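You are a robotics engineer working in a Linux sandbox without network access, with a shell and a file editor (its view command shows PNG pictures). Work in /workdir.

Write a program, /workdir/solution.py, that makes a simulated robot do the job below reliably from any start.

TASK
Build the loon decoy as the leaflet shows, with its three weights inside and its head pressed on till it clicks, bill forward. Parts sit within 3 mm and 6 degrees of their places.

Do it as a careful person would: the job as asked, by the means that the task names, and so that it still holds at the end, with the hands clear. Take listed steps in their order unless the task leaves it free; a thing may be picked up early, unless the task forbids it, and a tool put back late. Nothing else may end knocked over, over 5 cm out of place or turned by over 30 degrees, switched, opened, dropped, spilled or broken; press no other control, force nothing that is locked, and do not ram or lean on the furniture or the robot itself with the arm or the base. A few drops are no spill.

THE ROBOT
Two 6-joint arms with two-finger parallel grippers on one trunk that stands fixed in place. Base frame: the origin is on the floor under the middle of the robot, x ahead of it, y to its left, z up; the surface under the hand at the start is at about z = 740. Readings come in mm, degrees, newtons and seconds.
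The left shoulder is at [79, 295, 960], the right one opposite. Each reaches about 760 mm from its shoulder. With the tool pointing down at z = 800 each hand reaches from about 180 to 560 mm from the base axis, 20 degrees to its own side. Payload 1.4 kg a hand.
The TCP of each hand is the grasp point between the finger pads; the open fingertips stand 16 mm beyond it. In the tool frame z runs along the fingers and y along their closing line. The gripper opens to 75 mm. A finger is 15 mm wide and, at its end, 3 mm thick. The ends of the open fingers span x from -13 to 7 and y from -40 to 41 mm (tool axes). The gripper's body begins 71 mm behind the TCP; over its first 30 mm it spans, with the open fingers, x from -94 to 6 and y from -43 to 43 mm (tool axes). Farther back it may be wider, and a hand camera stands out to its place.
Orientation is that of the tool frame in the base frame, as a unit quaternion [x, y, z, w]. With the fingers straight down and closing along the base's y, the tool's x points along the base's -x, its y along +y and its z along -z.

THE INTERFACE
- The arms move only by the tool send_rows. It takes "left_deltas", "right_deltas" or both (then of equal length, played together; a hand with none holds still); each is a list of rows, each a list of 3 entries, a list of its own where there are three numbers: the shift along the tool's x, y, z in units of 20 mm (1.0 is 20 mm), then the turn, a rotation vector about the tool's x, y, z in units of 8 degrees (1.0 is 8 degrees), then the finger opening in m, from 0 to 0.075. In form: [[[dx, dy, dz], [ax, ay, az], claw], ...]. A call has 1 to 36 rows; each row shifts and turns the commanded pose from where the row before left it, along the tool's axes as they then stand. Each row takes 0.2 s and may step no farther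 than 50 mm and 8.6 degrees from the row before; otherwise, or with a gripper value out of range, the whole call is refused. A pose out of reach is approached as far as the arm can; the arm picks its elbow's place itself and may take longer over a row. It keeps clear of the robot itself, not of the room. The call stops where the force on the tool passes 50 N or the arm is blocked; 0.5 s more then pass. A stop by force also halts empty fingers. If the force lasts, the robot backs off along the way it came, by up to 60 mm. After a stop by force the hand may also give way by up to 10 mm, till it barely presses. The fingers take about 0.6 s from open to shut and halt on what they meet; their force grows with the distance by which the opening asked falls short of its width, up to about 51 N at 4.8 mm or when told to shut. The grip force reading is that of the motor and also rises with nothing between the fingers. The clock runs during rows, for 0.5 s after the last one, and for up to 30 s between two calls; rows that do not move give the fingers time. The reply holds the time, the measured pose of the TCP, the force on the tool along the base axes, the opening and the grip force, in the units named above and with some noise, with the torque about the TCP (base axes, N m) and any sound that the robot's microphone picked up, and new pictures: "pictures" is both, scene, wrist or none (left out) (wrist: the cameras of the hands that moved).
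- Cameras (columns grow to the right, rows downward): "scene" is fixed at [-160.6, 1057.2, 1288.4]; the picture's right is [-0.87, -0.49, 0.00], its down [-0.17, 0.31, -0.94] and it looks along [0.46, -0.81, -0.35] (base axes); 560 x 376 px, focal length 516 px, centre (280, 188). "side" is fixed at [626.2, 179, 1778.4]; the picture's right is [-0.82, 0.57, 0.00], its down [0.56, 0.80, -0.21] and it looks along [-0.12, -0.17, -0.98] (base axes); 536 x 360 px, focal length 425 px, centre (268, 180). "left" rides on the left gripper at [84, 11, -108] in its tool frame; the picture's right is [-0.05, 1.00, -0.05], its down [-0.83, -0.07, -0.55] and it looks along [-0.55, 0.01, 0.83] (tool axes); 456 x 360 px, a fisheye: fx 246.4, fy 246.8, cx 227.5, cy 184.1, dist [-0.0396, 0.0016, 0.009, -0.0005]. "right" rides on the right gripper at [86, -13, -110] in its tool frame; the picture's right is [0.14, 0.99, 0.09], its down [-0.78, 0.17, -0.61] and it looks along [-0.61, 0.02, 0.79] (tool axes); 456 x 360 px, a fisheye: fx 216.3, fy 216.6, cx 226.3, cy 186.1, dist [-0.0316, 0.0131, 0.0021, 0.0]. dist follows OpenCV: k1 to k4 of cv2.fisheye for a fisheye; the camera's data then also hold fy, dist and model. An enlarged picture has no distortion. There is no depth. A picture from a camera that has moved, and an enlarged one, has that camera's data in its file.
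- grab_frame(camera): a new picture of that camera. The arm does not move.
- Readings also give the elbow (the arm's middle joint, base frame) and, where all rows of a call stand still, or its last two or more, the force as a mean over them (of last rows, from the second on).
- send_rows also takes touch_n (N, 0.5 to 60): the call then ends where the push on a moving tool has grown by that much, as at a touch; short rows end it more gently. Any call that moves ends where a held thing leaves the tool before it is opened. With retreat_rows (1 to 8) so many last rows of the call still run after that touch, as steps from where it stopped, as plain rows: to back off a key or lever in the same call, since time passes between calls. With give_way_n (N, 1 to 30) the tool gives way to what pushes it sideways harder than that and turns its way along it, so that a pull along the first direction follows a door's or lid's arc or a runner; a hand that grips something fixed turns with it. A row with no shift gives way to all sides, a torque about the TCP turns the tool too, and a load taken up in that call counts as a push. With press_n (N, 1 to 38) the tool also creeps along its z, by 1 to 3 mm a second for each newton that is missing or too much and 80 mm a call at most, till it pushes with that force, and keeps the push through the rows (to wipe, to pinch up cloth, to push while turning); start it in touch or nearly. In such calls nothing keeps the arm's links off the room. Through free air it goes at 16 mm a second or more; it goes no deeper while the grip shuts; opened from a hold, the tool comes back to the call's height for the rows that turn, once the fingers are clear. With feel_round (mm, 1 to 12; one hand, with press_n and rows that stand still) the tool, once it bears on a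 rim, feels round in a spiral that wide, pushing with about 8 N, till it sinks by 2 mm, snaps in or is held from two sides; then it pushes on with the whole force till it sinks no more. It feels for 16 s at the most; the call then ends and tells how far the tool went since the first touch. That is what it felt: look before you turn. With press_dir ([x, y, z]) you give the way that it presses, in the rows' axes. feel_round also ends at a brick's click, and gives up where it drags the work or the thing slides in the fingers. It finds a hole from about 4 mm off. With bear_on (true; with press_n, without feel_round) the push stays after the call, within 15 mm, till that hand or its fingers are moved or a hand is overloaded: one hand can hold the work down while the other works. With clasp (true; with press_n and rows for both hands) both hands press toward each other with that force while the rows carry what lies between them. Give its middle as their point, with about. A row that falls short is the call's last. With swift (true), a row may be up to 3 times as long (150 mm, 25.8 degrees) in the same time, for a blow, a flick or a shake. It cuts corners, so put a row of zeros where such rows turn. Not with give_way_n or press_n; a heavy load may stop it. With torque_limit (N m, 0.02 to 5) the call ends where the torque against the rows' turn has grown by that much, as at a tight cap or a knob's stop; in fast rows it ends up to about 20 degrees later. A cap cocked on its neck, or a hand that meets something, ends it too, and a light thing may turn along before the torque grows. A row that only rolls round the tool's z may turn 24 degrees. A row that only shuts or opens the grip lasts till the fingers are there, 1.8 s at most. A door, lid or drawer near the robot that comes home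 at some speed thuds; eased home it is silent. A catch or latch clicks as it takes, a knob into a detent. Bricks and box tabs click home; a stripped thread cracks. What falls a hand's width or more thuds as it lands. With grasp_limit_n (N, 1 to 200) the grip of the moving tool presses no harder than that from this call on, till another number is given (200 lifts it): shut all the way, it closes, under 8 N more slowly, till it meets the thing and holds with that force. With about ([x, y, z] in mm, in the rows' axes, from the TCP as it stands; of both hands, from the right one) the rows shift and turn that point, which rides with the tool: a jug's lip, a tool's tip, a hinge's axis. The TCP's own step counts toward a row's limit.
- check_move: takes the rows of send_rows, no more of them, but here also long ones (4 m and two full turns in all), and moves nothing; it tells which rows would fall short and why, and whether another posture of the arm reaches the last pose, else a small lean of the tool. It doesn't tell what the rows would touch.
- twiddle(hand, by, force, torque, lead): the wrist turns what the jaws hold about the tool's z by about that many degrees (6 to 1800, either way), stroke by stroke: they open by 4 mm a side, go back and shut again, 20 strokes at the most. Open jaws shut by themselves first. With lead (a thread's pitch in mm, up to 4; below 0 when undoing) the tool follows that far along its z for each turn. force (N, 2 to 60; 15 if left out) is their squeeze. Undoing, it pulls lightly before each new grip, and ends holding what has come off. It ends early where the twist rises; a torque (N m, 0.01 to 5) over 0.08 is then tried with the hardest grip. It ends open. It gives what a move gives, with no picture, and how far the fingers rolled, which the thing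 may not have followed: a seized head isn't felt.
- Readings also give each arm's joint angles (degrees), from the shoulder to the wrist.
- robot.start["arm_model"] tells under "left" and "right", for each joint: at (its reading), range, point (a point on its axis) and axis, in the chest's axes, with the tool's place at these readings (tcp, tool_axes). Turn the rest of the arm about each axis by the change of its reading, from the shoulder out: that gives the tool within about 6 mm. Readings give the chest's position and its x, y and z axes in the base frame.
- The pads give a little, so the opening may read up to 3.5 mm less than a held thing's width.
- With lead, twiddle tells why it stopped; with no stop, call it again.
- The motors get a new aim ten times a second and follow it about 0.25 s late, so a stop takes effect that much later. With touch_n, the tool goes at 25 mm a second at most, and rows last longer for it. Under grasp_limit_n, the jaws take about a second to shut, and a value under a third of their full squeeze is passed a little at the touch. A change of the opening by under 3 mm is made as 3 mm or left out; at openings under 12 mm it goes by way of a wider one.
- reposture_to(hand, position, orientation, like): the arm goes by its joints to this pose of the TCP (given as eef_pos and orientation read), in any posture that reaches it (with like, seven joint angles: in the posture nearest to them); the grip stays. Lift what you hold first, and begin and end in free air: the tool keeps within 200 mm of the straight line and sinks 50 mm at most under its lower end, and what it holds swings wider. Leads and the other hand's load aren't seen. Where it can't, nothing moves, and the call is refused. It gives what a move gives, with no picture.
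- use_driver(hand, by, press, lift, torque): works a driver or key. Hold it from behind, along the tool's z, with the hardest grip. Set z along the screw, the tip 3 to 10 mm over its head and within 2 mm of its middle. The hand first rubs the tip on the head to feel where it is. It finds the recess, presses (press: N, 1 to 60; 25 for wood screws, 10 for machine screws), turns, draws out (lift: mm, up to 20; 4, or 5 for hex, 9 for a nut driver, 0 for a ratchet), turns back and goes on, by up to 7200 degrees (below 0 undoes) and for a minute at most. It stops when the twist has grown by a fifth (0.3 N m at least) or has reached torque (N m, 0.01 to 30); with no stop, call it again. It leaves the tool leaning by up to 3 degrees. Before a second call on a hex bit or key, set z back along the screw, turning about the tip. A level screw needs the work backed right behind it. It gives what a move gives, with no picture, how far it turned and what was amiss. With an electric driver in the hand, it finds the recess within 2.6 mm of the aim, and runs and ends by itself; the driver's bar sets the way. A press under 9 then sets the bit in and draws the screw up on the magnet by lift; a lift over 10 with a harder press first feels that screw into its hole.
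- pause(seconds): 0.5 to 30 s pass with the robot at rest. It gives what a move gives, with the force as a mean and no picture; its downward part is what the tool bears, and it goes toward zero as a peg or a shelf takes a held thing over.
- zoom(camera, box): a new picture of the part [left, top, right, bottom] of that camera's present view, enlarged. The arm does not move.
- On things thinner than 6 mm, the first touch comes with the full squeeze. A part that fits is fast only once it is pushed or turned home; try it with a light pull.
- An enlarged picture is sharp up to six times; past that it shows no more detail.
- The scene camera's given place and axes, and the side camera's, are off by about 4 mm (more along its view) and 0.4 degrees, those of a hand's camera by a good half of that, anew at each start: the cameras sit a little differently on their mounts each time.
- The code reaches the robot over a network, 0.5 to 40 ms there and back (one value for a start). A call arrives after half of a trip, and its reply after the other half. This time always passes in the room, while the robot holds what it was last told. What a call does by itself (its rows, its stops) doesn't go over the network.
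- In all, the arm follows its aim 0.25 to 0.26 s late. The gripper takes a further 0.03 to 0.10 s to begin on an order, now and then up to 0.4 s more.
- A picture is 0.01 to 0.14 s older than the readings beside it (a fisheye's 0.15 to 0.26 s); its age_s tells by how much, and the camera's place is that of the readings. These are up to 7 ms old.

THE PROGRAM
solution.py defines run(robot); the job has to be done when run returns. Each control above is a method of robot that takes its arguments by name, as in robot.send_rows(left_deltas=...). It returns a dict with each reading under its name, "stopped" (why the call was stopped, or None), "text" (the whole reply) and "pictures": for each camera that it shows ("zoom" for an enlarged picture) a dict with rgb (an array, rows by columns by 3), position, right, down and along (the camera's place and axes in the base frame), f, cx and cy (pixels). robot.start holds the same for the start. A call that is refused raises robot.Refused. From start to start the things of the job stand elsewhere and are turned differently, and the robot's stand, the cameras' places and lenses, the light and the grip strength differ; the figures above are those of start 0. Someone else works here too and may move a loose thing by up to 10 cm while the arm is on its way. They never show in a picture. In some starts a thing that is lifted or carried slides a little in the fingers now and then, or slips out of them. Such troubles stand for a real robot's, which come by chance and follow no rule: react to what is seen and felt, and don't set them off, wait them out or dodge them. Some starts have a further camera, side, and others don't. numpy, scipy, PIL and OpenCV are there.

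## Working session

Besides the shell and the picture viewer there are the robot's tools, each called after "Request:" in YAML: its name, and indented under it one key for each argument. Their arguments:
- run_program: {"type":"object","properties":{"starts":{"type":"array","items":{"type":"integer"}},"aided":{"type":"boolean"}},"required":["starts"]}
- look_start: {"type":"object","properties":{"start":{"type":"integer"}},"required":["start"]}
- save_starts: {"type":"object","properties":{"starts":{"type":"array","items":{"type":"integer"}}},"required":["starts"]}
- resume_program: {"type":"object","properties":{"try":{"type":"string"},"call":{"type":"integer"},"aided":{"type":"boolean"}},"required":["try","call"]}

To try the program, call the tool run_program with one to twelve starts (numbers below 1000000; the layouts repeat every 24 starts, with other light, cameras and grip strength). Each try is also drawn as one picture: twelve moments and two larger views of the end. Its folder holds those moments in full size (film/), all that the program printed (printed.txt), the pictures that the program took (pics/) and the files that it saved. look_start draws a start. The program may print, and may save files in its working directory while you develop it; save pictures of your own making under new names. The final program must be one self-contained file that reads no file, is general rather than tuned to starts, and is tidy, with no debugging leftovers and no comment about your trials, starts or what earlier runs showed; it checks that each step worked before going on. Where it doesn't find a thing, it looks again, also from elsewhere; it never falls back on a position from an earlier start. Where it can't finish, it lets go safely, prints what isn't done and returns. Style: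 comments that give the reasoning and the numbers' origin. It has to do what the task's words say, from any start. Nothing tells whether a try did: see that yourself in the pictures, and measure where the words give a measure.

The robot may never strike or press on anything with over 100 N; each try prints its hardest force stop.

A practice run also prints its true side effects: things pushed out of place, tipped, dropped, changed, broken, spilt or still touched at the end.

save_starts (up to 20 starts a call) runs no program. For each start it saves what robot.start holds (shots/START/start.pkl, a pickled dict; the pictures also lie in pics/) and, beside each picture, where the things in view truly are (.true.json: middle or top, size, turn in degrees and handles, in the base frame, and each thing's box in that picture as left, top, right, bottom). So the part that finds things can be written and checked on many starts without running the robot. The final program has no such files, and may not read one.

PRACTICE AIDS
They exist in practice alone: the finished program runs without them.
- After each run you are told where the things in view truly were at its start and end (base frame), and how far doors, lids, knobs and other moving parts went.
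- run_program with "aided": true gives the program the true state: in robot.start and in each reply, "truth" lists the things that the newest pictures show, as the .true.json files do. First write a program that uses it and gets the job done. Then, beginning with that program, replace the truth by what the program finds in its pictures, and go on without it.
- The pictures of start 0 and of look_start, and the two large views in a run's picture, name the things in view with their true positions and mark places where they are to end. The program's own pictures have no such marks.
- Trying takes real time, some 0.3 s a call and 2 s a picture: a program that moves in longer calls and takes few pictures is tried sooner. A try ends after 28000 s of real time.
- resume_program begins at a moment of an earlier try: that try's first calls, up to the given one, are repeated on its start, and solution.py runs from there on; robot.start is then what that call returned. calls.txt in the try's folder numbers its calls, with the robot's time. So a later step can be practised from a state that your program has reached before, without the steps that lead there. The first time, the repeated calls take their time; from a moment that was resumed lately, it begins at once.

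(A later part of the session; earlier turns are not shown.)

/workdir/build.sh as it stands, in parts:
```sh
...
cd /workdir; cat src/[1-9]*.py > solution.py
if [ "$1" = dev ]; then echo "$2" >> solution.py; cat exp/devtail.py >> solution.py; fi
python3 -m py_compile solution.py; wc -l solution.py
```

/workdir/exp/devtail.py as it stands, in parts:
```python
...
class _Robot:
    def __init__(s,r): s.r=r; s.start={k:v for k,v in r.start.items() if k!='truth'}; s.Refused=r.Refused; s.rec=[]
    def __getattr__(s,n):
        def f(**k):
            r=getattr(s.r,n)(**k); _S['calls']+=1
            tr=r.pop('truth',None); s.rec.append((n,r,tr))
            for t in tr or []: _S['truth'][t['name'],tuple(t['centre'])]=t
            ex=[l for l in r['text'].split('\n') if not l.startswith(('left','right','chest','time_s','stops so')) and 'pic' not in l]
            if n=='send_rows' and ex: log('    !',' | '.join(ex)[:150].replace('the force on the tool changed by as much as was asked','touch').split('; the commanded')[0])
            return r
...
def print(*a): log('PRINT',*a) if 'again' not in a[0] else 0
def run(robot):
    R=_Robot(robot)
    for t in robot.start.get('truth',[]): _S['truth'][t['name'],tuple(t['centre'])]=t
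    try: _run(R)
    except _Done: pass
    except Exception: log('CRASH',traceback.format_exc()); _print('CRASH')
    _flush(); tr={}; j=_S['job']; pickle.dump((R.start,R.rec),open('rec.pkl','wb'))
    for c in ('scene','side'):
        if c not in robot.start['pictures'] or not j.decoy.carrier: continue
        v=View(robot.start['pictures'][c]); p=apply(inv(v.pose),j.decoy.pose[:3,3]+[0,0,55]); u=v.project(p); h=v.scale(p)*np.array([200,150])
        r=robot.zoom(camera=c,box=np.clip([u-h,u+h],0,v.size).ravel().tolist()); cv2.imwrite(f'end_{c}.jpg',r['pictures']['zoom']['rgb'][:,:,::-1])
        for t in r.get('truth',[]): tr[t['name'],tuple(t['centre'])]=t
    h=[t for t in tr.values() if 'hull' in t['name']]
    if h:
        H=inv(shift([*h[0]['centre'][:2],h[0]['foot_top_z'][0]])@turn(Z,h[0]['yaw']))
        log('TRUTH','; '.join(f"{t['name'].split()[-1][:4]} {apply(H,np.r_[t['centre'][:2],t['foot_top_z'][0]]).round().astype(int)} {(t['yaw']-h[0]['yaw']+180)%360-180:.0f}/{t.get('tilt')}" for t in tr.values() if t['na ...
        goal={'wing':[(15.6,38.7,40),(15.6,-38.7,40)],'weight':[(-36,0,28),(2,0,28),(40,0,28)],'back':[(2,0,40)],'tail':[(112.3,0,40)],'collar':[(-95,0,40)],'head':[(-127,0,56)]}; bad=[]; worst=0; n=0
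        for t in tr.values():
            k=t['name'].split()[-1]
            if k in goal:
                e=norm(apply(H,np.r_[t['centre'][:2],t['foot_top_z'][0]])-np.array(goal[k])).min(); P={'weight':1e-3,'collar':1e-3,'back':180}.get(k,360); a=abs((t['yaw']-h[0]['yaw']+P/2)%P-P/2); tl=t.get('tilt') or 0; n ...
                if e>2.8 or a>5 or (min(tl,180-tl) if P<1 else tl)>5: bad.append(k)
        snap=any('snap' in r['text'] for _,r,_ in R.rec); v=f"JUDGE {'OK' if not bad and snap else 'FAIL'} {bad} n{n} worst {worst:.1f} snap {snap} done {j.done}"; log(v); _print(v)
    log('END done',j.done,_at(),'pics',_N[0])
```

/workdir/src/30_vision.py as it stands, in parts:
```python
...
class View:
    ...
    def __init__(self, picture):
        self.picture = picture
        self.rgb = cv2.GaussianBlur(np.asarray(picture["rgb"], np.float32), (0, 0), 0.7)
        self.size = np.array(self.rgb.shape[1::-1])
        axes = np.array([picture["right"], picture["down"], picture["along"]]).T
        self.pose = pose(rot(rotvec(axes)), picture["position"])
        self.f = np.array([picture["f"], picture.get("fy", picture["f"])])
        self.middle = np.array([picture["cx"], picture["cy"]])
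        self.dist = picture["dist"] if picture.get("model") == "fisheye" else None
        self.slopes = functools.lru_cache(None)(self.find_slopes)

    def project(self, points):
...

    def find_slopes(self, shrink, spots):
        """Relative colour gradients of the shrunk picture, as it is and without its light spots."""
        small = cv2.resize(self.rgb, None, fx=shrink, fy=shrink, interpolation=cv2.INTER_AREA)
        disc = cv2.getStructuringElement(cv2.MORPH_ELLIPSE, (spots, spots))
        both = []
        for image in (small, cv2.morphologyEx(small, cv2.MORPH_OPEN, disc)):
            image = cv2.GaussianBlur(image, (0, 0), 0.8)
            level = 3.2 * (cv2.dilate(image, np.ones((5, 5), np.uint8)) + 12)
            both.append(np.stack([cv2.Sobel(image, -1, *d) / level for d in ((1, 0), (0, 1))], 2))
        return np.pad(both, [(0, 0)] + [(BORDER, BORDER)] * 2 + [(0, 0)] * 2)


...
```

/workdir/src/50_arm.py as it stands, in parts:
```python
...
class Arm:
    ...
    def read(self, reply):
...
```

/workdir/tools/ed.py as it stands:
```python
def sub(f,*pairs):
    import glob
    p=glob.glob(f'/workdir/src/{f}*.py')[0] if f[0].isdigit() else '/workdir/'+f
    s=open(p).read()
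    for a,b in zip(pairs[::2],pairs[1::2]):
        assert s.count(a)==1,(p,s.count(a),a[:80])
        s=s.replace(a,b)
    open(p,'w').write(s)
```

Request:
run_program:
  starts: [200,201,202,203,204,205,206,207,208,209,210,211]
  aided: true

```text
start 200: the program ran to its end; ended at 623 s after 454 calls; force stops 0; side effects: none; picture: runs/030_start200/film.png
truly, at the start (base frame, mm): decoy hull middle [429.0, -210.0, 784.0], turned -98.0 degrees; decoy wing middle [494.0, 46.0, 758.0], turned -96.0 degrees; decoy wing middle [398.0, 79.0, 758.0], turned -91.0 degrees; ballast weight middle [586.0, -322.0, 759.0], turned -155.0 degrees; ballast weight middle [464.0, -371.0, 759.0], turned -154.0 degrees; ballast weight middle [406.0, -489.0, 759.0], turned 0.0 degrees; decoy back middle [578.0, -186.0, 768.0], turned -99.0 degrees; decoy tail middle [334.0, -82.0, 758.0], turned 53.0 degrees; striped collar middle [312.0, -262.0, 754.0], turned 107.0 degrees; decoy head middle [309.0, -409.0, 759.0], turned 21.0 degrees; reel rung middle [416.0, 286.0, 776.0], turned -142.0 degrees; decoy leaflet middle [739.0, -327.0, 878.0], turned -93.0 degrees; reel rung middle [551.0, 265.0, 776.0], turned -91.0 degrees
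truly, at the end (base frame, mm): decoy hull middle [429.0, -210.0, 784.0], turned -98.0 degrees; decoy wing middle [466.0, -231.0, 798.0], turned -98.0 degrees; decoy wing middle [389.0, -221.0, 798.0], turned -98.0 degrees; ballast weight middle [429.0, -212.0, 787.0], turned -165.0 degrees; ballast weight middle [435.0, -174.0, 787.0], turned 122.0 degrees; ballast weight middle [423.0, -249.0, 787.0], turned -85.0 degrees; decoy back middle [429.0, -212.0, 808.0], turned 82.0 degrees; decoy tail middle [413.0, -321.0, 798.0], turned -98.0 degrees; striped collar middle [442.0, -116.0, 794.0], turned 76.0 degrees; decoy head middle [446.0, -85.0, 837.0], turned -97.0 degrees
JUDGE OK [] n9 worst 1.4 snap True done 9

start 201: the program ran to its end; ended at 873 s after 609 calls; force stops 0; side effects: none; picture: runs/030_start201/film.png
truly, at the start (base frame, mm): decoy hull middle [479.0, -218.0, 783.0], turned -170.0 degrees; decoy wing middle [525.0, 96.0, 757.0], turned -95.0 degrees; decoy wing middle [340.0, 125.0, 757.0], turned -109.0 degrees; ballast weight middle [400.0, -357.0, 758.0], turned 104.0 degrees; ballast weight middle [537.0, -525.0, 758.0], turned 26.0 degrees; ballast weight middle [504.0, -395.0, 758.0], turned -22.0 degrees; decoy back middle [590.0, 164.0, 767.0], turned -102.0 degrees; decoy tail middle [643.0, -445.0, 757.0], turned -156.0 degrees; striped collar middle [643.0, -11.0, 753.0], turned 15.0 degrees; decoy head middle [244.0, -456.0, 758.0], turned -94.0 degrees; reel rung middle [480.0, 392.0, 775.0], turned -84.0 degrees; reel rung middle [418.0, 261.0, 775.0], turned -129.0 degrees; reel rung middle [484.0, 329.0, 775.0], turned -130.0 degrees; reel wall plate middle [467.0, 548.0, 808.0], turned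 -67.0 degrees; reel rung middle [490.0, 263.0, 775.0], turned -143.0 degrees; pegged disc middle [488.0, 706.0, 760.0], turned -93.0 degrees
truly, at the end (base frame, mm): decoy hull middle [481.0, -214.0, 783.0], turned -168.0 degrees; decoy wing middle [474.0, -254.0, 797.0], turned -168.0 degrees; decoy wing middle [459.0, -179.0, 797.0], turned -169.0 degrees; ballast weight middle [442.0, -222.0, 786.0], turned 72.0 degrees; ballast weight middle [479.0, -215.0, 786.0], turned 81.0 degrees; ballast weight middle [517.0, -207.0, 786.0], turned -40.0 degrees; decoy back middle [480.0, -214.0, 807.0], turned 11.0 degrees; decoy tail middle [372.0, -236.0, 797.0], turned -168.0 degrees; striped collar middle [575.0, -194.0, 793.0], turned -41.0 degrees; decoy head middle [175.0, 92.0, 758.0], turned 31.0 degrees; reel wall plate middle [467.0, 548.0, 808.0], turned -67.0 degrees; reel rung middle [480.0, 392.0, 775.0], turned -84.0 degrees
JUDGE FAIL ['head'] n9 worst 518.7 snap False done 8

start 202: the program ran to its end; ended at 615 s after 432 calls; force stops 0; side effects: none; picture: runs/030_start202/film.png
truly, at the start (base frame, mm): decoy hull middle [387.0, -146.0, 772.0], turned -26.0 degrees; decoy wing middle [523.0, 145.0, 746.0], turned -72.0 degrees; decoy wing middle [377.0, 152.0, 746.0], turned -120.0 degrees; ballast weight middle [400.0, -352.0, 747.0], turned -7.0 degrees; ballast weight middle [235.0, -241.0, 747.0], turned -173.0 degrees; ballast weight middle [561.0, -155.0, 747.0], turned 91.0 degrees; decoy back middle [604.0, 74.0, 756.0], turned -94.0 degrees; decoy tail middle [445.0, -310.0, 745.0], turned -106.0 degrees; striped collar middle [498.0, -392.0, 741.0], turned 169.0 degrees; decoy head middle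 [307.0, -526.0, 746.0], turned -140.0 degrees; reel rung middle [408.0, 303.0, 764.0], turned -109.0 degrees; reel rung middle [490.0, 340.0, 764.0], turned -80.0 degrees
truly, at the end (base frame, mm): decoy hull middle [378.0, -207.0, 772.0], turned -17.0 degrees; decoy wing middle [404.0, -175.0, 786.0], turned -17.0 degrees; decoy wing middle [382.0, -248.0, 786.0], turned -17.0 degrees; ballast weight middle [416.0, -218.0, 775.0], turned 5.0 degrees; ballast weight middle [380.0, -207.0, 775.0], turned 77.0 degrees; ballast weight middle [343.0, -196.0, 775.0], turned -103.0 degrees; decoy back middle [380.0, -207.0, 796.0], turned -17.0 degrees; decoy tail middle [486.0, -239.0, 785.0], turned -17.0 degrees; striped collar middle [287.0, -178.0, 781.0], turned -148.0 degrees; decoy head middle [257.0, -169.0, 824.0], turned -17.0 degrees; reel rung middle [456.0, 388.0, 764.0], turned -56.0 degrees; reel rung middle [408.0, 303.0, 764.0], turned -109.0 degrees; reel wall plate middle [498.0, 496.0, 796.0], turned -53.0 degrees
JUDGE OK [] n9 worst 1.2 snap True done 9

start 203: the program ran to its end; ended at 632 s after 466 calls; force stops 0; side effects: none; picture: runs/030_start203/film.png
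truly, at the start (base frame, mm): decoy hull middle [422.0, 93.0, 785.0], turned -160.0 degrees; decoy wing middle [478.0, 276.0, 758.0], turned -97.0 degrees; decoy wing middle [369.0, 253.0, 758.0], turned -108.0 degrees; ballast weight middle [669.0, -257.0, 759.0], turned -69.0 degrees; ballast weight middle [398.0, -305.0, 759.0], turned 104.0 degrees; ballast weight middle [614.0, -227.0, 759.0], turned -163.0 degrees; decoy back middle [223.0, 237.0, 769.0], turned -49.0 degrees; decoy tail middle [554.0, -55.0, 758.0], turned 127.0 degrees; striped collar middle [297.0, -103.0, 754.0], turned 52.0 degrees; decoy head middle [539.0, -328.0, 759.0], turned -3.0 degrees; reel rung middle [325.0, 480.0, 776.0], turned -133.0 degrees; reel rung middle [413.0, 511.0, 776.0], turned -33.0 degrees
truly, at the end (base frame, mm): decoy hull middle [422.0, 93.0, 785.0], turned -160.0 degrees; decoy wing middle [420.0, 51.0, 798.0], turned -160.0 degrees; decoy wing middle [394.0, 125.0, 798.0], turned -161.0 degrees; ballast weight middle [455.0, 105.0, 787.0], turned 24.0 degrees; ballast weight middle [384.0, 80.0, 788.0], turned 153.0 degrees; ballast weight middle [420.0, 92.0, 787.0], turned -146.0 degrees; decoy back middle [419.0, 93.0, 809.0], turned 19.0 degrees; decoy tail middle [316.0, 55.0, 798.0], turned -161.0 degrees; striped collar middle [512.0, 124.0, 794.0], turned -171.0 degrees; decoy head middle [541.0, 135.0, 837.0], turned -161.0 degrees; reel rung middle [325.0, 480.0, 776.0], turned -133.0 degrees; reel rung middle [388.0, 567.0, 776.0], turned -71.0 degrees; reel rung middle [413.0, 511.0, 776.0], turned -33.0 degrees; reel wall plate middle [390.0, 719.0, 809.0], turned -119.0 degrees; reel rung middle [455.0, 540.0, 776.0], turned -35.0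 degrees
JUDGE OK [] n9 worst 1.7 snap True done 9

start 204: the program ran to its end; ended at 831 s after 601 calls; force stops 0; side effects: none; picture: runs/030_start204/film.png
truly, at the start (base frame, mm): decoy hull middle [550.0, -207.0, 785.0], turned -110.0 degrees; decoy wing middle [672.0, 97.0, 758.0], turned -100.0 degrees; decoy wing middle [540.0, 89.0, 758.0], turned -123.0 degrees; ballast weight middle [485.0, -566.0, 759.0], turned -10.0 degrees; ballast weight middle [387.0, -407.0, 759.0], turned 1.0 degrees; ballast weight middle [344.0, -500.0, 759.0], turned 141.0 degrees; decoy back middle [423.0, -183.0, 769.0], turned -103.0 degrees; decoy tail middle [681.0, -222.0, 758.0], turned -97.0 degrees; striped collar middle [311.0, -253.0, 754.0], turned 60.0 degrees; decoy head middle [617.0, -490.0, 759.0], turned 105.0 degrees; reel rung middle [554.0, 277.0, 776.0], turned -79.0 degrees
truly, at the end (base frame, mm): decoy hull middle [551.0, -203.0, 785.0], turned -110.0 degrees; decoy wing middle [582.0, -231.0, 798.0], turned -110.0 degrees; decoy wing middle [510.0, -204.0, 798.0], turned -111.0 degrees; ballast weight middle [564.0, -170.0, 787.0], turned 47.0 degrees; ballast weight middle [551.0, -205.0, 787.0], turned -50.0 degrees; ballast weight middle [537.0, -241.0, 787.0], turned 165.0 degrees; decoy back middle [551.0, -205.0, 809.0], turned -110.0 degrees; decoy tail middle [512.0, -309.0, 798.0], turned -110.0 degrees; striped collar middle [584.0, -114.0, 794.0], turned 40.0 degrees; decoy head middle [594.0, -85.0, 838.0], turned -110.0 degrees
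JUDGE OK [] n9 worst 1.4 snap True done 9

start 205: the program ran to its end; ended at 659 s after 518 calls; force stops 0; side effects: none; picture: runs/030_start205/film.png
truly, at the start (base frame, mm): decoy hull middle [441.0, 41.0, 772.0], turned -156.0 degrees; decoy wing middle [505.0, 371.0, 746.0], turned -66.0 degrees; decoy wing middle [339.0, 201.0, 746.0], turned -130.0 degrees; ballast weight middle [304.0, 42.0, 747.0], turned 79.0 degrees; ballast weight middle [431.0, -57.0, 747.0], turned 35.0 degrees; ballast weight middle [423.0, -207.0, 747.0], turned 149.0 degrees; decoy back middle [588.0, 269.0, 756.0], turned -67.0 degrees; decoy tail middle [587.0, -98.0, 745.0], turned 68.0 degrees; striped collar middle [331.0, -114.0, 741.0], turned -69.0 degrees; decoy head middle [530.0, -308.0, 746.0], turned 141.0 degrees; reel rung middle [357.0, 467.0, 764.0], turned -47.0 degrees; reel rung middle [501.0, 476.0, 764.0], turned -78.0 degrees; reel rung middle [430.0, 542.0, 764.0], turned -74.0 degrees
truly, at the end (base frame, mm): decoy hull middle [441.0, 41.0, 772.0], turned -155.0 degrees; decoy wing middle [444.0, -1.0, 786.0], turned -155.0 degrees; decoy wing middle [411.0, 70.0, 786.0], turned -155.0 degrees; ballast weight middle [474.0, 55.0, 775.0], turned 59.0 degrees; ballast weight middle [439.0, 40.0, 775.0], turned -148.0 degrees; ballast weight middle [405.0, 24.0, 775.0], turned 99.0 degrees; decoy back middle [439.0, 40.0, 796.0], turned -155.0 degrees; decoy tail middle [339.0, -7.0, 785.0], turned -155.0 degrees; striped collar middle [527.0, 80.0, 781.0], turned -60.0 degrees; decoy head middle [557.0, 93.0, 824.0], turned -157.0 degrees; reel rung middle [357.0, 467.0, 764.0], turned -47.0 degrees; reel rung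 middle [411.0, 618.0, 764.0], turned -144.0 degrees; reel rung middle [430.0, 542.0, 764.0], turned -74.0 degrees; reel wall plate middle [423.0, 787.0, 796.0], turned -51.0 degrees; reel rung middle [501.0, 476.0, 764.0], turned -78.0 degrees
JUDGE OK [] n9 worst 2.1 snap True done 9

start 206: the program did not end by itself; ended at 59 s after 40 calls; force stops 0; side effects: none; picture: runs/030_start206/film.png
truly, at the start (base frame, mm): decoy hull middle [408.0, 56.0, 783.0], turned 9.0 degrees; decoy wing middle [511.0, 311.0, 756.0], turned -91.0 degrees; decoy wing middle [423.0, 276.0, 756.0], turned -69.0 degrees; ballast weight middle [431.0, -261.0, 757.0], turned -154.0 degrees; ballast weight middle [654.0, 206.0, 757.0], turned -161.0 degrees; ballast weight middle [521.0, -109.0, 757.0], turned 112.0 degrees; decoy back middle [649.0, 402.0, 767.0], turned -85.0 degrees; decoy tail middle [374.0, -170.0, 756.0], turned 136.0 degrees; striped collar middle [549.0, -187.0, 752.0], turned 38.0 degrees; decoy head middle [650.0, -86.0, 757.0], turned 62.0 degrees; reel rung middle [386.0, 466.0, 774.0], turned -128.0 degrees; reel rung middle [425.0, 487.0, 774.0], turned -85.0 degrees; reel rung middle [398.0, 557.0, 774.0], turned -103.0 degrees; reel rung middle [322.0, 599.0, 774.0], turned -87.0 degrees
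truly, at the end (base frame, mm): decoy hull middle [408.0, 56.0, 783.0], turned 9.0 degrees; decoy wing middle [511.0, 311.0, 756.0], turned -91.0 degrees; decoy wing middle [423.0, 276.0, 756.0], turned -69.0 degrees; ballast weight middle [431.0, -261.0, 757.0], turned -154.0 degrees; ballast weight middle [654.0, 206.0, 757.0], turned -161.0 degrees; ballast weight middle [521.0, -109.0, 757.0], turned 112.0 degrees; decoy back middle [649.0, 402.0, 767.0], turned -85.0 degrees; decoy tail middle [374.0, -170.0, 756.0], turned 136.0 degrees; striped collar middle [549.0, -187.0, 752.0], turned 38.0 degrees; decoy head middle [650.0, -86.0, 757.0], turned 62.0 degrees; reel rung middle [322.0, 599.0, 774.0], turned -87.0 degrees; reel rung middle [398.0, 557.0, 774.0], turned -103.0 degrees; reel rung middle [386.0, 466.0, 774.0], turned -128.0 degrees; reel rung middle [425.0, 487.0, 774.0], turned -85.0 degrees; reel wall plate middle [397.0, 708.0, 807.0], turned -78.0 degrees

start 207: the program ran to its end; ended at 677 s after 494 calls; force stops 0; side effects: none; picture: runs/030_start207/film.png
truly, at the start (base frame, mm): decoy hull middle [357.0, 133.0, 782.0], turned -153.0 degrees; decoy wing middle [431.0, 343.0, 756.0], turned -97.0 degrees; decoy wing middle [305.0, 295.0, 756.0], turned -79.0 degrees; ballast weight middle [558.0, 99.0, 757.0], turned 34.0 degrees; ballast weight middle [426.0, -104.0, 757.0], turned 142.0 degrees; ballast weight middle [355.0, -23.0, 757.0], turned 0.0 degrees; decoy back middle [588.0, 374.0, 766.0], turned -165.0 degrees; decoy tail middle [614.0, 3.0, 756.0], turned -23.0 degrees; striped collar middle [499.0, -41.0, 752.0], turned 102.0 degrees; decoy head middle [662.0, -208.0, 757.0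], turned 108.0 degrees; reel rung middle [402.0, 482.0, 774.0], turned -66.0 degrees; reel rung middle [382.0, 527.0, 774.0], turned -96.0 degrees; reel rung middle [290.0, 559.0, 774.0], turned -40.0 degrees; reel rung middle [452.0, 589.0, 774.0], turned -97.0 degrees
truly, at the end (base frame, mm): decoy hull middle [357.0, 133.0, 782.0], turned -153.0 degrees; decoy wing middle [361.0, 91.0, 796.0], turned -153.0 degrees; decoy wing middle [326.0, 160.0, 796.0], turned -153.0 degrees; ballast weight middle [356.0, 132.0, 785.0], turned -165.0 degrees; ballast weight middle [322.0, 115.0, 785.0], turned 169.0 degrees; ballast weight middle [390.0, 149.0, 785.0], turned 40.0 degrees; decoy back middle [356.0, 132.0, 806.0], turned -153.0 degrees; decoy tail middle [257.0, 82.0, 796.0], turned -153.0 degrees; striped collar middle [442.0, 176.0, 792.0], turned 81.0 degrees; decoy head middle [470.0, 190.0, 835.0], turned -153.0 degrees; reel rung middle [290.0, 559.0, 774.0], turned -40.0 degrees; reel rung middle [382.0, 527.0, 774.0], turned -96.0 degrees; reel wall plate middle [285.0, 752.0, 807.0], turned -41.0 degrees; reel rung middle [402.0, 482.0, 774.0], turned -66.0 degrees; reel rung middle [452.0, 589.0, 774.0], turned -97.0 degrees; axle spacer middle [462.0, 701.0, 751.0], turned -55.0 degrees
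JUDGE OK [] n9 worst 1.0 snap True done 9

start 208: the program ran to its end; ended at 763 s after 553 calls; force stops 0; side effects: none; picture: runs/030_start208/film.png
truly, at the start (base frame, mm): decoy hull middle [328.0, -24.0, 775.0], turned -47.0 degrees; decoy wing middle [544.0, 198.0, 749.0], turned -87.0 degrees; decoy wing middle [389.0, 211.0, 749.0], turned -101.0 degrees; ballast weight middle [634.0, 14.0, 750.0], turned 114.0 degrees; ballast weight middle [271.0, -411.0, 750.0], turned -95.0 degrees; ballast weight middle [564.0, -117.0, 750.0], turned -70.0 degrees; decoy back middle [659.0, 200.0, 759.0], turned 91.0 degrees; decoy tail middle [376.0, -281.0, 749.0], turned -142.0 degrees; striped collar middle [562.0, -269.0, 745.0], turned -42.0 degrees; decoy head middle [497.0, -453.0, 750.0], turned 101.0 degrees; reel rung middle [394.0, 427.0, 767.0], turned -44.0 degrees; reel rung middle [441.0, 368.0, 767.0], turned -82.0 degrees; reel rung middle [485.0, 434.0, 767.0], turned -124.0 degrees; reel rung middle [526.0, 485.0, 767.0], turned -55.0 degrees; reel knob middle [585.0, 398.0, 747.0], turned -44.0 degrees; reel wall plate middle [521.0, 625.0, 800.0], turned -111.0 degrees
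truly, at the end (base frame, mm): decoy hull middle [328.0, -25.0, 775.0], turned -47.0 degrees; decoy wing middle [367.0, -10.0, 789.0], turned -47.0 degrees; decoy wing middle [311.0, -62.0, 789.0], turned -47.0 degrees; ballast weight middle [330.0, -25.0, 778.0], turned -56.0 degrees; ballast weight middle [356.0, -53.0, 778.0], turned 43.0 degrees; ballast weight middle [304.0, 2.0, 778.0], turned -33.0 degrees; decoy back middle [329.0, -26.0, 799.0], turned 133.0 degrees; decoy tail middle [406.0, -107.0, 789.0], turned -47.0 degrees; striped collar middle [264.0, 45.0, 785.0], turned -33.0 degrees; decoy head middle [242.0, 68.0, 828.0], turned -47.0 degrees; reel rung middle [394.0, 427.0, 767.0], turned -44.0 degrees; reel rung middle [441.0, 368.0, 767.0], turned -82.0 degrees; reel rung middle [485.0, 434.0, 767.0], turned -124.0 degrees
JUDGE OK [] n9 worst 1.6 snap True done 9

start 209: the program ran to its end; ended at 709 s after 533 calls; force stops 0; side effects: none; picture: runs/030_start209/film.png
truly, at the start (base frame, mm): decoy hull middle [422.0, -27.0, 779.0], turned -158.0 degrees; decoy wing middle [550.0, 198.0, 753.0], turned -86.0 degrees; decoy wing middle [469.0, 163.0, 753.0], turned -85.0 degrees; ballast weight middle [334.0, -277.0, 754.0], turned 32.0 degrees; ballast weight middle [570.0, -283.0, 754.0], turned 66.0 degrees; ballast weight middle [359.0, -213.0, 754.0], turned -49.0 degrees; decoy back middle [662.0, 154.0, 763.0], turned -67.0 degrees; decoy tail middle [598.0, -40.0, 753.0], turned 103.0 degrees; striped collar middle [582.0, -180.0, 749.0], turned -3.0 degrees; decoy head middle [467.0, -385.0, 754.0], turned 71.0 degrees; reel rung middle [451.0, 380.0, 771.0], turned -130.0 degrees; reel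 rung middle [486.0, 500.0, 771.0], turned -78.0 degrees; reel rung middle [506.0, 359.0, 771.0], turned -54.0 degrees; reel wall plate middle [454.0, 638.0, 804.0], turned -97.0 degrees; reel rung middle [564.0, 516.0, 771.0], turned -93.0 degrees; reel knob middle [645.0, 454.0, 751.0], turned -71.0 degrees
truly, at the end (base frame, mm): decoy hull middle [422.0, -27.0, 779.0], turned -157.0 degrees; decoy wing middle [423.0, -68.0, 793.0], turned -157.0 degrees; decoy wing middle [393.0, 3.0, 793.0], turned -157.0 degrees; ballast weight middle [386.0, -42.0, 782.0], turned 67.0 degrees; ballast weight middle [420.0, -28.0, 782.0], turned -110.0 degrees; ballast weight middle [455.0, -14.0, 782.0], turned -11.0 degrees; decoy back middle [421.0, -27.0, 803.0], turned -157.0 degrees; decoy tail middle [319.0, -70.0, 793.0], turned -157.0 degrees; striped collar middle [510.0, 9.0, 789.0], turned 62.0 degrees; decoy head middle [539.0, 22.0, 832.0], turned -157.0 degrees
JUDGE OK [] n9 worst 1.2 snap True done 9

start 210: the program did not end by itself; ended at 35 s after 25 calls; force stops 0; side effects: none; picture: runs/030_start210/film.png
truly, at the start (base frame, mm): decoy hull middle [440.0, -49.0, 769.0], turned -168.0 degrees; decoy wing middle [507.0, 207.0, 743.0], turned -101.0 degrees; decoy wing middle [353.0, 252.0, 743.0], turned -116.0 degrees; ballast weight middle [520.0, -223.0, 744.0], turned 67.0 degrees; ballast weight middle [420.0, -216.0, 744.0], turned 137.0 degrees; ballast weight middle [426.0, -165.0, 744.0], turned 89.0 degrees; decoy back middle [627.0, 162.0, 753.0], turned 51.0 degrees; decoy tail middle [650.0, -101.0, 743.0], turned 104.0 degrees; striped collar middle [653.0, 72.0, 739.0], turned -108.0 degrees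; decoy head middle [524.0, -375.0, 744.0], turned 129.0 degrees; reel rung middle [445.0, 432.0, 761.0], turned -69.0 degrees; reel rung middle [492.0, 448.0, 761.0], turned -85.0 degrees; reel rung middle [437.0, 489.0, 761.0], turned -53.0 degrees
truly, at the end (base frame, mm): decoy hull middle [440.0, -49.0, 769.0], turned -168.0 degrees; decoy wing middle [507.0, 207.0, 743.0], turned -101.0 degrees; decoy wing middle [353.0, 252.0, 743.0], turned -116.0 degrees; ballast weight middle [520.0, -223.0, 744.0], turned 67.0 degrees; ballast weight middle [420.0, -216.0, 744.0], turned 137.0 degrees; ballast weight middle [426.0, -165.0, 744.0], turned 89.0 degrees; decoy back middle [627.0, 162.0, 753.0], turned 51.0 degrees; decoy tail middle [650.0, -101.0, 743.0], turned 104.0 degrees; striped collar middle [653.0, 72.0, 739.0], turned -108.0 degrees; decoy head middle [524.0, -375.0, 744.0], turned 129.0 degrees; decoy leaflet middle [810.0, 28.0, 864.0], turned -88.0 degrees; reel rung middle [437.0, 489.0, 761.0], turned -53.0 degrees; reel wall plate middle [412.0, 720.0, 794.0], turned -45.0 degrees; reel rung middle [445.0, 432.0, 761.0], turned -69.0 degrees

start 211: the program ran to its end; ended at 714 s after 499 calls; force stops 0; side effects: none; picture: runs/030_start211/film.png
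truly, at the start (base frame, mm): decoy hull middle [476.0, 79.0, 778.0], turned -91.0 degrees; decoy wing middle [544.0, 363.0, 751.0], turned -96.0 degrees; decoy wing middle [298.0, 245.0, 751.0], turned -107.0 degrees; ballast weight middle [521.0, -257.0, 752.0], turned -1.0 degrees; ballast weight middle [413.0, -87.0, 752.0], turned 28.0 degrees; ballast weight middle [539.0, -300.0, 752.0], turned 7.0 degrees; decoy back middle [587.0, 112.0, 762.0], turned -77.0 degrees; decoy tail middle [347.0, 65.0, 751.0], turned 80.0 degrees; striped collar middle [354.0, -165.0, 747.0], turned 56.0 degrees; decoy head middle [607.0, -158.0, 752.0], turned -161.0 degrees; reel rung middle [342.0, 467.0, 769.0], turned -66.0 degrees; reel rung middle [400.0, 459.0, 769.0], turned -134.0 degrees
truly, at the end (base frame, mm): decoy hull middle [475.0, 80.0, 778.0], turned -90.0 degrees; decoy wing middle [514.0, 64.0, 791.0], turned -90.0 degrees; decoy wing middle [437.0, 64.0, 791.0], turned -91.0 degrees; ballast weight middle [476.0, 116.0, 780.0], turned 78.0 degrees; ballast weight middle [476.0, 77.0, 780.0], turned 58.0 degrees; ballast weight middle [475.0, 40.0, 780.0], turned 51.0 degrees; decoy back middle [475.0, 77.0, 802.0], turned -90.0 degrees; decoy tail middle [475.0, -33.0, 791.0], turned -89.0 degrees; striped collar middle [475.0, 174.0, 787.0], turned 84.0 degrees; decoy head middle [475.0, 206.0, 831.0], turned -90.0 degrees; reel rung middle [270.0, 525.0, 769.0], turned -101.0 degrees; reel rung middle [328.0, 528.0, 769.0], turned -35.0 degrees; reel rung middle [342.0, 467.0, 769.0], turned -66.0 degrees; reel wall plate middle [327.0, 691.0, 802.0], turned -39.0 degrees; reel rung middle [400.0, 459.0, 769.0], turned -134.0 degrees; pegged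 disc middle [259.0, 896.0, 754.0], turned -77.0 degrees
JUDGE OK [] n9 worst 1.4 snap True done 9
```

```bash
cd /workdir && python3 tools/sum.py 030 | cut -c1-330
```

```text
030/200 wi:PI+ wi:PI+ we:PI+ we:PI+ we:P!LPI+ ta:PI+ ba:PI+ co:PI+ he:PDP!LPDPI+ | hy1/1 | OK 1.4
      weight isn't where it was [c206]; head isn't where it was [c372]
030/201 wi:PI+ wi:PI+ we:PI+ we:PI+ we:PI+ ta:PI+ ba:PDPI!LP!LPDLPI+ co:PDPI+ he:P!LLLLLLLLLLLLLLLLL! | hy-161/88 | FAIL ['head'] n9 worst 518.7 snap False done 8
      back slipped  [c331]; back slipped  [c356]; head slipped  [c515]; STUCK head is nowhere to be seen [c603]
030/202 wi:PI+ wi:PI+ we:PI+ we:PI+ we:PI+ ta:PI+ ba:P!LPI!LDPI+ co:PI+ he:PDPI- | hy0/1 | OK 1.2
      back isn't where it was [c267]; hull isn't where it was [c296]
030/203 wi:PI+ wi:PI+ we:PI+ we:PI+ we:PI+ ta:PI+ ba:PI+ co:PI+ he:P!LPDPDPI+ | hy-1/0 | OK 1.7
      head slipped  [c374]
030/204 wi:SLPB!LPDP!PI+ wi:PDPI+ we:PI+ we:PI+ we:PI+ ta:SLSLPI+ ba:PI+ co:PI+ he:PDPDPI- | hy0/1 | OK 1.4
      wing+ isn't properly in  [c117]; wing+ lies otherwise than planned for [c153]
030/205 wi:PI+ wi:PI+ we:PI+ we:PI+ we:PI+ ta:PDPI+ ba:PI+ co:PI+ he:PDPDPI+ | hy-2/1 | OK 2.1
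030/206
030/207 wi:PI+ wi:PI+ we:PI+ we:PI+ we:P!LPI+ ta:PDPI+ ba:PI+ co:PI+ he:PDPDPI+ | hy0/0 | OK 1.0
      weight isn't where it was [c224]
030/208 wi:PI+ wi:PI+ we:PI+ we:PDPI+ we:P!LSLPDPI+ ta:PI+ ba:PDPI+ co:PI+ he:PDPDPI- | hy0/1 | OK 1.6
      weight slipped  [c247]
030/209 wi:PI+ wi:PI+ we:PI+ we:PI+ we:PI+ ta:PDPI-+ ba:PDPI+ co:PI+ he:PDPDPI- | hy0/0 | OK 1.2
030/210
030/211 wi:PI+ wi:PI+ we:PI+ we:PI+ we:PI+ ta:P!LPDPI+ ba:PI+ co:PI+ he:PDP!LPDPI+ | hy0/1 | OK 1.4
      tail isn't where it was [c259]; head isn't where it was [c432]
```

```bash
cd /workdir && for s in 206 210; do ls runs/030_start$s | tr '\n' ' '; cat runs/030_start$s/printed.txt | tail -5; tail -4 runs/030_start$s/log.txt | cut -c1-150; tail -3 runs/030_start$s/calls.txt | cut -c1-200; done; df -h /workdir /tmp | tail -2; du -sh runs; free -m; dmesg 2>/dev/null | tail -3; ls -la --time-style=full-iso runs/030_start20[567]/log.txt runs/030_start21[01]/log.txt runs/030_start20[89]/log.txt; ls -la --time-style=full-iso runs/030_start*/k001.jpg
```

```text
calls.txt film film.png k001.jpg k002.jpg k003.jpg k004.jpg k005.jpg k006.jpg k007.jpg k008.jpg k009.jpg k010.jpg k011.jpg k012.jpg k013.jpg k014.jpg k015.jpg k016.jpg k017.jpg k018.jpg k019.jpg k020.jpg k021.jpg k022.jpg k023.jpg k024.jpg log.txt pics printed.txt solution.py       k24 weight mm6 sup 0.41 sh 1.00 sur 0.8 [ 1.3 -5.6 -5.1] [-0.1  0.   1.4]
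      k24 weight mm6 sup 0.53 sh 1.00 sur 1.0 [ 1.   8.4 -7.4] [-0.2  0.  -0.6]
      k24 weight mm6 sup 0.53 sh 1.00 sur 1.0 [ 1.   8.4 -7.4] [-0.2  0.  -0.6]
  look_over (340, -380) 410 0 False [c36 cpu23]
38 56.9 s send_rows
39 58.0 s send_rows
40 58.8 s send_rows
calls.txt film film.png k001.jpg k002.jpg k003.jpg k004.jpg k005.jpg k006.jpg k007.jpg k008.jpg k009.jpg k010.jpg k011.jpg k012.jpg k013.jpg k014.jpg k015.jpg log.txt pics printed.txt solution.py       k16 hull mm45 sup 0.92 sh 1.00 sur 5.0 [13.4  6.7  2.4] [ 0.1 -1.1  0.7]
      k16 hull mm45L sup 0.92 sh 1.00 sur 1.5 [13.7  6.6  3.1] [-0.4  0.1  0.8]
      k16 tail mm0 sup 0.19 sh 1.00 sur 1.0 [ 4.1  0.3 -0.7] [ 0.1 -0.2  0.3]
      k16 tail mm45 sup 1.00 sh 1.00 sur 4.6 [-7.9 13.8 -5. ] [1.7 0.5 0.1]
23 33.3 s send_rows
24 34.4 s send_rows
25 35.1 s send_rows
/dev/vda        252G   11G   71G  14% /
/dev/vda        252G   11G   71G  14% /
9.3G	runs
               total        used        free      shared  buff/cache   available
Mem:            3983         373        3132          13         722        3609
Swap:              0           0           0
-rw-r--r-- 1 agent agent 30193 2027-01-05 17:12:25.013483207 +0000 runs/030_start205/log.txt
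-rw-r--r-- 1 agent agent  5955 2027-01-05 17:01:15.192927639 +0000 runs/030_start206/log.txt
-rw-r--r-- 1 agent agent 35635 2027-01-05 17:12:01.016958513 +0000 runs/030_start207/log.txt
-rw-r--r-- 1 agent agent 37371 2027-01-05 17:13:13.622921571 +0000 runs/030_start208/log.txt
-rw-r--r-- 1 agent agent 36773 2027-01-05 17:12:59.577899542 +0000 runs/030_start209/log.txt
-rw-r--r-- 1 agent agent  4241 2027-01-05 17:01:43.504928992 +0000 runs/030_start210/log.txt
-rw-r--r-- 1 agent agent 35322 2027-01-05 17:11:53.800062276 +0000 runs/030_start211/log.txt
-rw-r--r-- 1 agent agent 131739 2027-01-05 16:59:47.283123413 +0000 runs/030_start200/k001.jpg
-rw-r--r-- 1 agent agent 139505 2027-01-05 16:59:50.896923609 +0000 runs/030_start201/k001.jpg
-rw-r--r-- 1 agent agent 138427 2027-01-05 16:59:50.020923567 +0000 runs/030_start202/k001.jpg
-rw-r--r-- 1 agent agent 155739 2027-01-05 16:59:25.800922409 +0000 runs/030_start203/k001.jpg
-rw-r--r-- 1 agent agent 136185 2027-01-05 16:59:49.988923565 +0000 runs/030_start204/k001.jpg
-rw-r--r-- 1 agent agent 159763 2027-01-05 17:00:10.060924525 +0000 runs/030_start205/k001.jpg
-rw-r--r-- 1 agent agent 152400 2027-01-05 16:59:25.962937743 +0000 runs/030_start206/k001.jpg
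-rw-r--r-- 1 agent agent 135000 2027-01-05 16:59:25.436922392 +0000 runs/030_start207/k001.jpg
-rw-r--r-- 1 agent agent 134171 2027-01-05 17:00:15.684924794 +0000 runs/030_start208/k001.jpg
-rw-r--r-- 1 agent agent 129025 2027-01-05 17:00:15.392924780 +0000 runs/030_start209/k001.jpg
-rw-r--r-- 1 agent agent 153635 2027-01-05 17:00:15.051249680 +0000 runs/030_start210/k001.jpg
-rw-r--r-- 1 agent agent 138661 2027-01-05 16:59:25.777998998 +0000 runs/030_start211/k001.jpg
```

```bash
cd /workdir && python3 - <<'EOF'
exec(open('tools/ed.py').read())
sub('30','''        self.slopes = functools.lru_cache(None)(self.find_slopes)
''','','''    def find_slopes(self''','''    @functools.lru_cache(2)  # these maps are large
    def slopes(self''')
s=open('exp/devtail.py').read()
s=s.replace("s.rec=[]\n","s.rec=[]; s.f=open('rec.seq','wb'); pickle.dump(s.start,s.f)\n").replace("s.rec.append((n,r,tr))","pickle.dump((n,r,tr),s.f); s.rec.append((n,dict(r,pictures=0),0))").replace("pickle.dump((R.start,R.rec),open('rec.pkl','wb'))","R.f.close()")
open('exp/devtail.py','w').write(s)
open('tools/recs.py','w').write('''import pickle,os
def load(d):
    if os.path.exists(d+'/rec.pkl'): return pickle.load(open(d+'/rec.pkl','rb'))
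    f=open(d+'/rec.seq','rb'); st=pickle.load(f); rec=[]
    while True:
        try: rec.append(pickle.load(f))
        except Exception: return st,rec
''')
import glob,re
for f in glob.glob('tools/*.py'):
    s=open(f).read(); t=re.sub(r"pickle\.load\(open\((\w+)\+'/rec.pkl','rb'\)\)",r"__import__('recs').load(\1)",s)
    if t!=s and 'recs.py' not in f: open(f,'w').write(t); print(f,end=' ')
EOF
OMP_NUM_THREADS=1 python3 tools/mem.py 030_start204; rm /tmp/*.seq; rm -rf runs/0[01]*/{pics,rec.pkl,k*.jpg}; grep -v "^      k" runs/030_start201/log.txt | grep -B4 -A3 "head slipped" | cut -c1-160; grep -v "^      k" runs/030_start201/log.txt | grep -B2 -A3 "back slipped" | cut -c1-160
```

```text
tools/inserts.py tools/smoke.py tools/replay.py tools/slides.py tools/helds.py tools/slips.py tools/at.py tools/press.py tools/hulls.py imports (45, 18, 45)
loaded (89, 45, 89)
1 (91, 45, 94); 10 (134, 84, 162); 21 (192, 142, 192); Trying again: the wing+ isn't properly in the fingers
Trying again: the wing+ lies otherwise than planned for
end 599 (191, 140, 207) 100.353746715
    reach True [-0.1  0.9  0.7] F [-0.1, 0.1, 1.3]
    width 36.4
    ! heard: thud | stopped in row 4 (right hand): the held thing left the tool
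    LOSE head
  SETBACK the head slipped out of the fingers [c515 cpu76]
ADVANCE head [c516 cpu76]
  look_over [298.5 -33.4 827.2] 340 0 True [c516 cpu76]
  look_over [298.5 -33.4 827.2] 400 90 True [c520 cpu77]
    ! stopped in row 9 (right hand): the held thing left the tool
    LOSE back
  SETBACK the back slipped out of the fingers [c331 cpu49]
ADVANCE back [c332 cpu49]
  look_over [ 473.4 -212.   841.3] 340 0 True [c332 cpu49]
    FOUND back [425. -37. 762.] yaw 17 tilt 87
--
    ! stopped in row 6 (left hand): the held thing left the tool
    LOSE back
  SETBACK the back slipped out of the fingers [c356 cpu55]
ADVANCE back [c357 cpu55]
  look_over [424.6 -36.3 810.8] 340 0 True [c357 cpu55]
    FOUND back [425. -42. 763.] yaw 17 tilt 89
```

View /workdir/runs/030_start201/film.png

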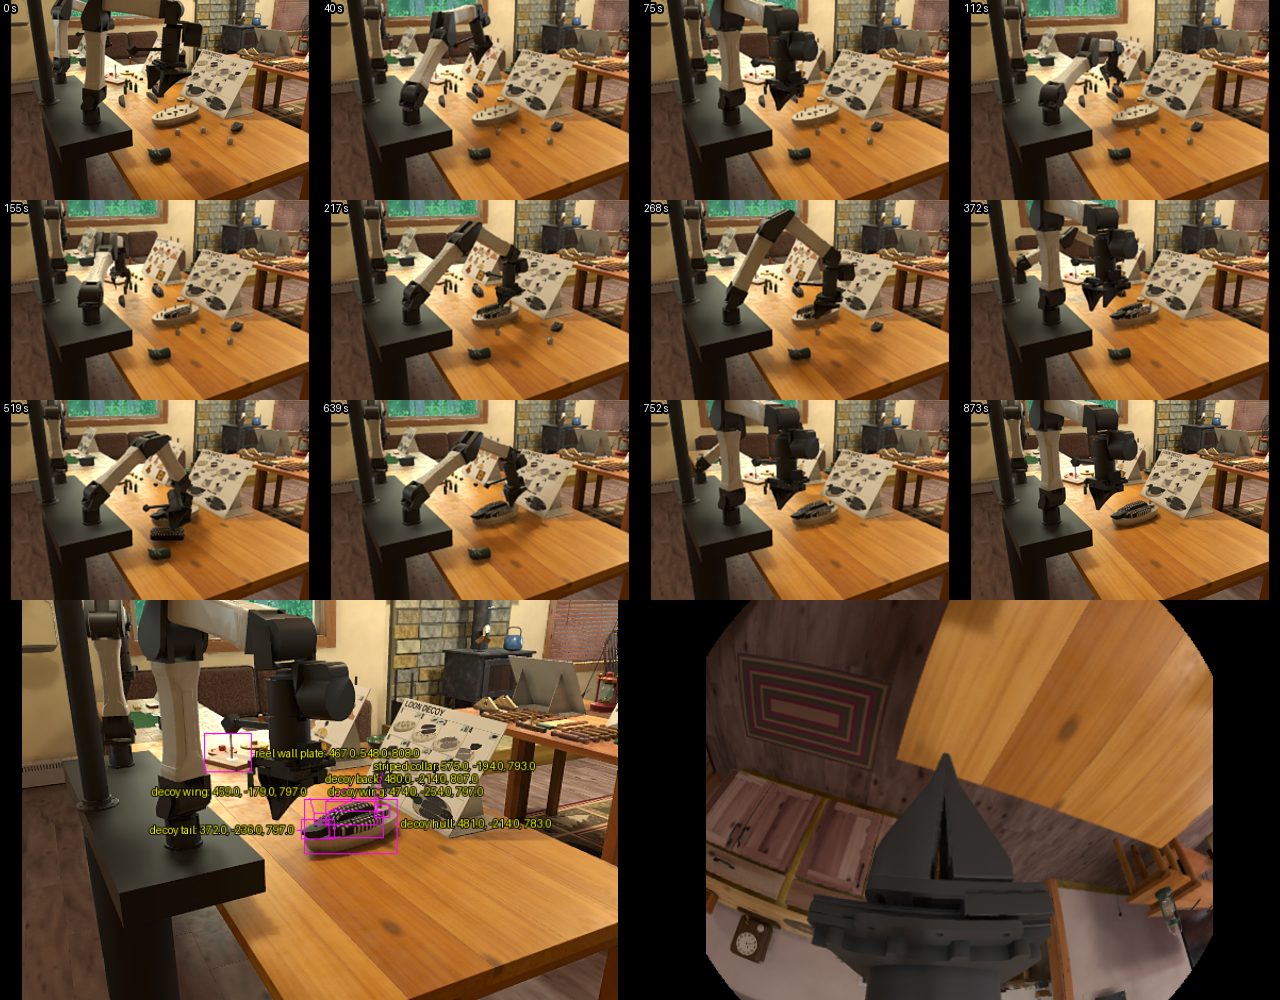

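```bash
cd /workdir && cat tools/slips.py; python3 tools/slips.py '02*' '03*' 2>&1 | cut -c1-200
```

```text
# where dropped parts came to rest
import pickle,glob,sys,numpy as np
for d in sorted(sum((glob.glob('/workdir/runs/'+a) for a in sys.argv[1:]),[])):
    try: st,rec=__import__('recs').load(d)
    except: continue
    rec=[(i,r,t) for i,(n,r,t) in enumerate(rec) if n!='zoom']
    for s in ('left','right'):
        g=None
        for j,(i,r,t) in enumerate(rec):
            hold=r[s+'_grasp_force']>12 and r[s+'_grip_width']>15
            if hold and g is None and t: g=(r,min(t,key=lambda x:np.linalg.norm(np.subtract(x['centre'],r[s+'_eef_pos']))))
            if not hold:
                if g and r[s+'_grip_width']<15:
                    x=g[1]; rest=[y['centre'] for _,_,tt in rec[:j-3] for y in tt or [] if y['name']==x['name']]
                    L=[y for _,_,tt in rec[j+3:j+40] for y in tt or [] if y['name']==x['name'] and min(np.linalg.norm(np.subtract(y['centre'],c)) for c in rest)>2]
                    y=L[min(3,len(L)-1)] if L else None
                    print(d[-11:],i+1,x['name'].split()[-1],y and (np.subtract(y['centre'],x['centre']),'tilt',y['tilt']))
                g=None
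/020_start3 55 wing (array([-18., -61.,   0.]), 'tilt', 168)
/022_start3 130 weight (array([75., 53., -3.]), 'tilt', 90)
/022_start3 230 weight (array([-50.,  56.,   0.]), 'tilt', 90)
/022_start5 159 weight (array([-12.,  47.,  -3.]), 'tilt', 90)
/022_start5 598 head (array([ 21.,  40., -22.]), 'tilt', 88)
/022_start7 244 weight (array([-34.,   5.,  -2.]), 'tilt', 90)
024_start21 92 wing (array([ 1., -1., 97.]), 'tilt', 0)
024_start21 193 weight (array([ 13., -94.,  -3.]), 'tilt', 90)
/024_start5 85 wing (array([-36.,  13.,   5.]), 'tilt', 90)
025_start21 167 wing (array([6., 0., 0.]), 'tilt', 0)
/025_start3 180 weight (array([-101.,  -68.,   -3.]), 'tilt', 90)
/028_start2 163 wing (array([ 3., -1.,  0.]), 'tilt', 0)
/028_start2 180 wing (array([16., 14.,  4.]), 'tilt', 90)
/029_start8 419 wing (array([-12., -25.,  -6.]), 'tilt', 168)
/029_start8 435 wing (array([-2.,  0.,  0.]), 'tilt', 168)
/029_start8 220 wing (array([-7., -4., -1.]), 'tilt', 90)
30_start201 356 back (array([ 0., -5., -2.]), 'tilt', 90)
30_start201 331 back (array([ 98., -33.,  -2.]), 'tilt', 90)
30_start201 515 head (array([-70., 547.,   0.]), 'tilt', 88)
30_start203 374 head (array([-7., 49., -1.]), 'tilt', 88)
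30_start208 247 weight (array([  82., -108.,   -3.]), 'tilt', 90)
```

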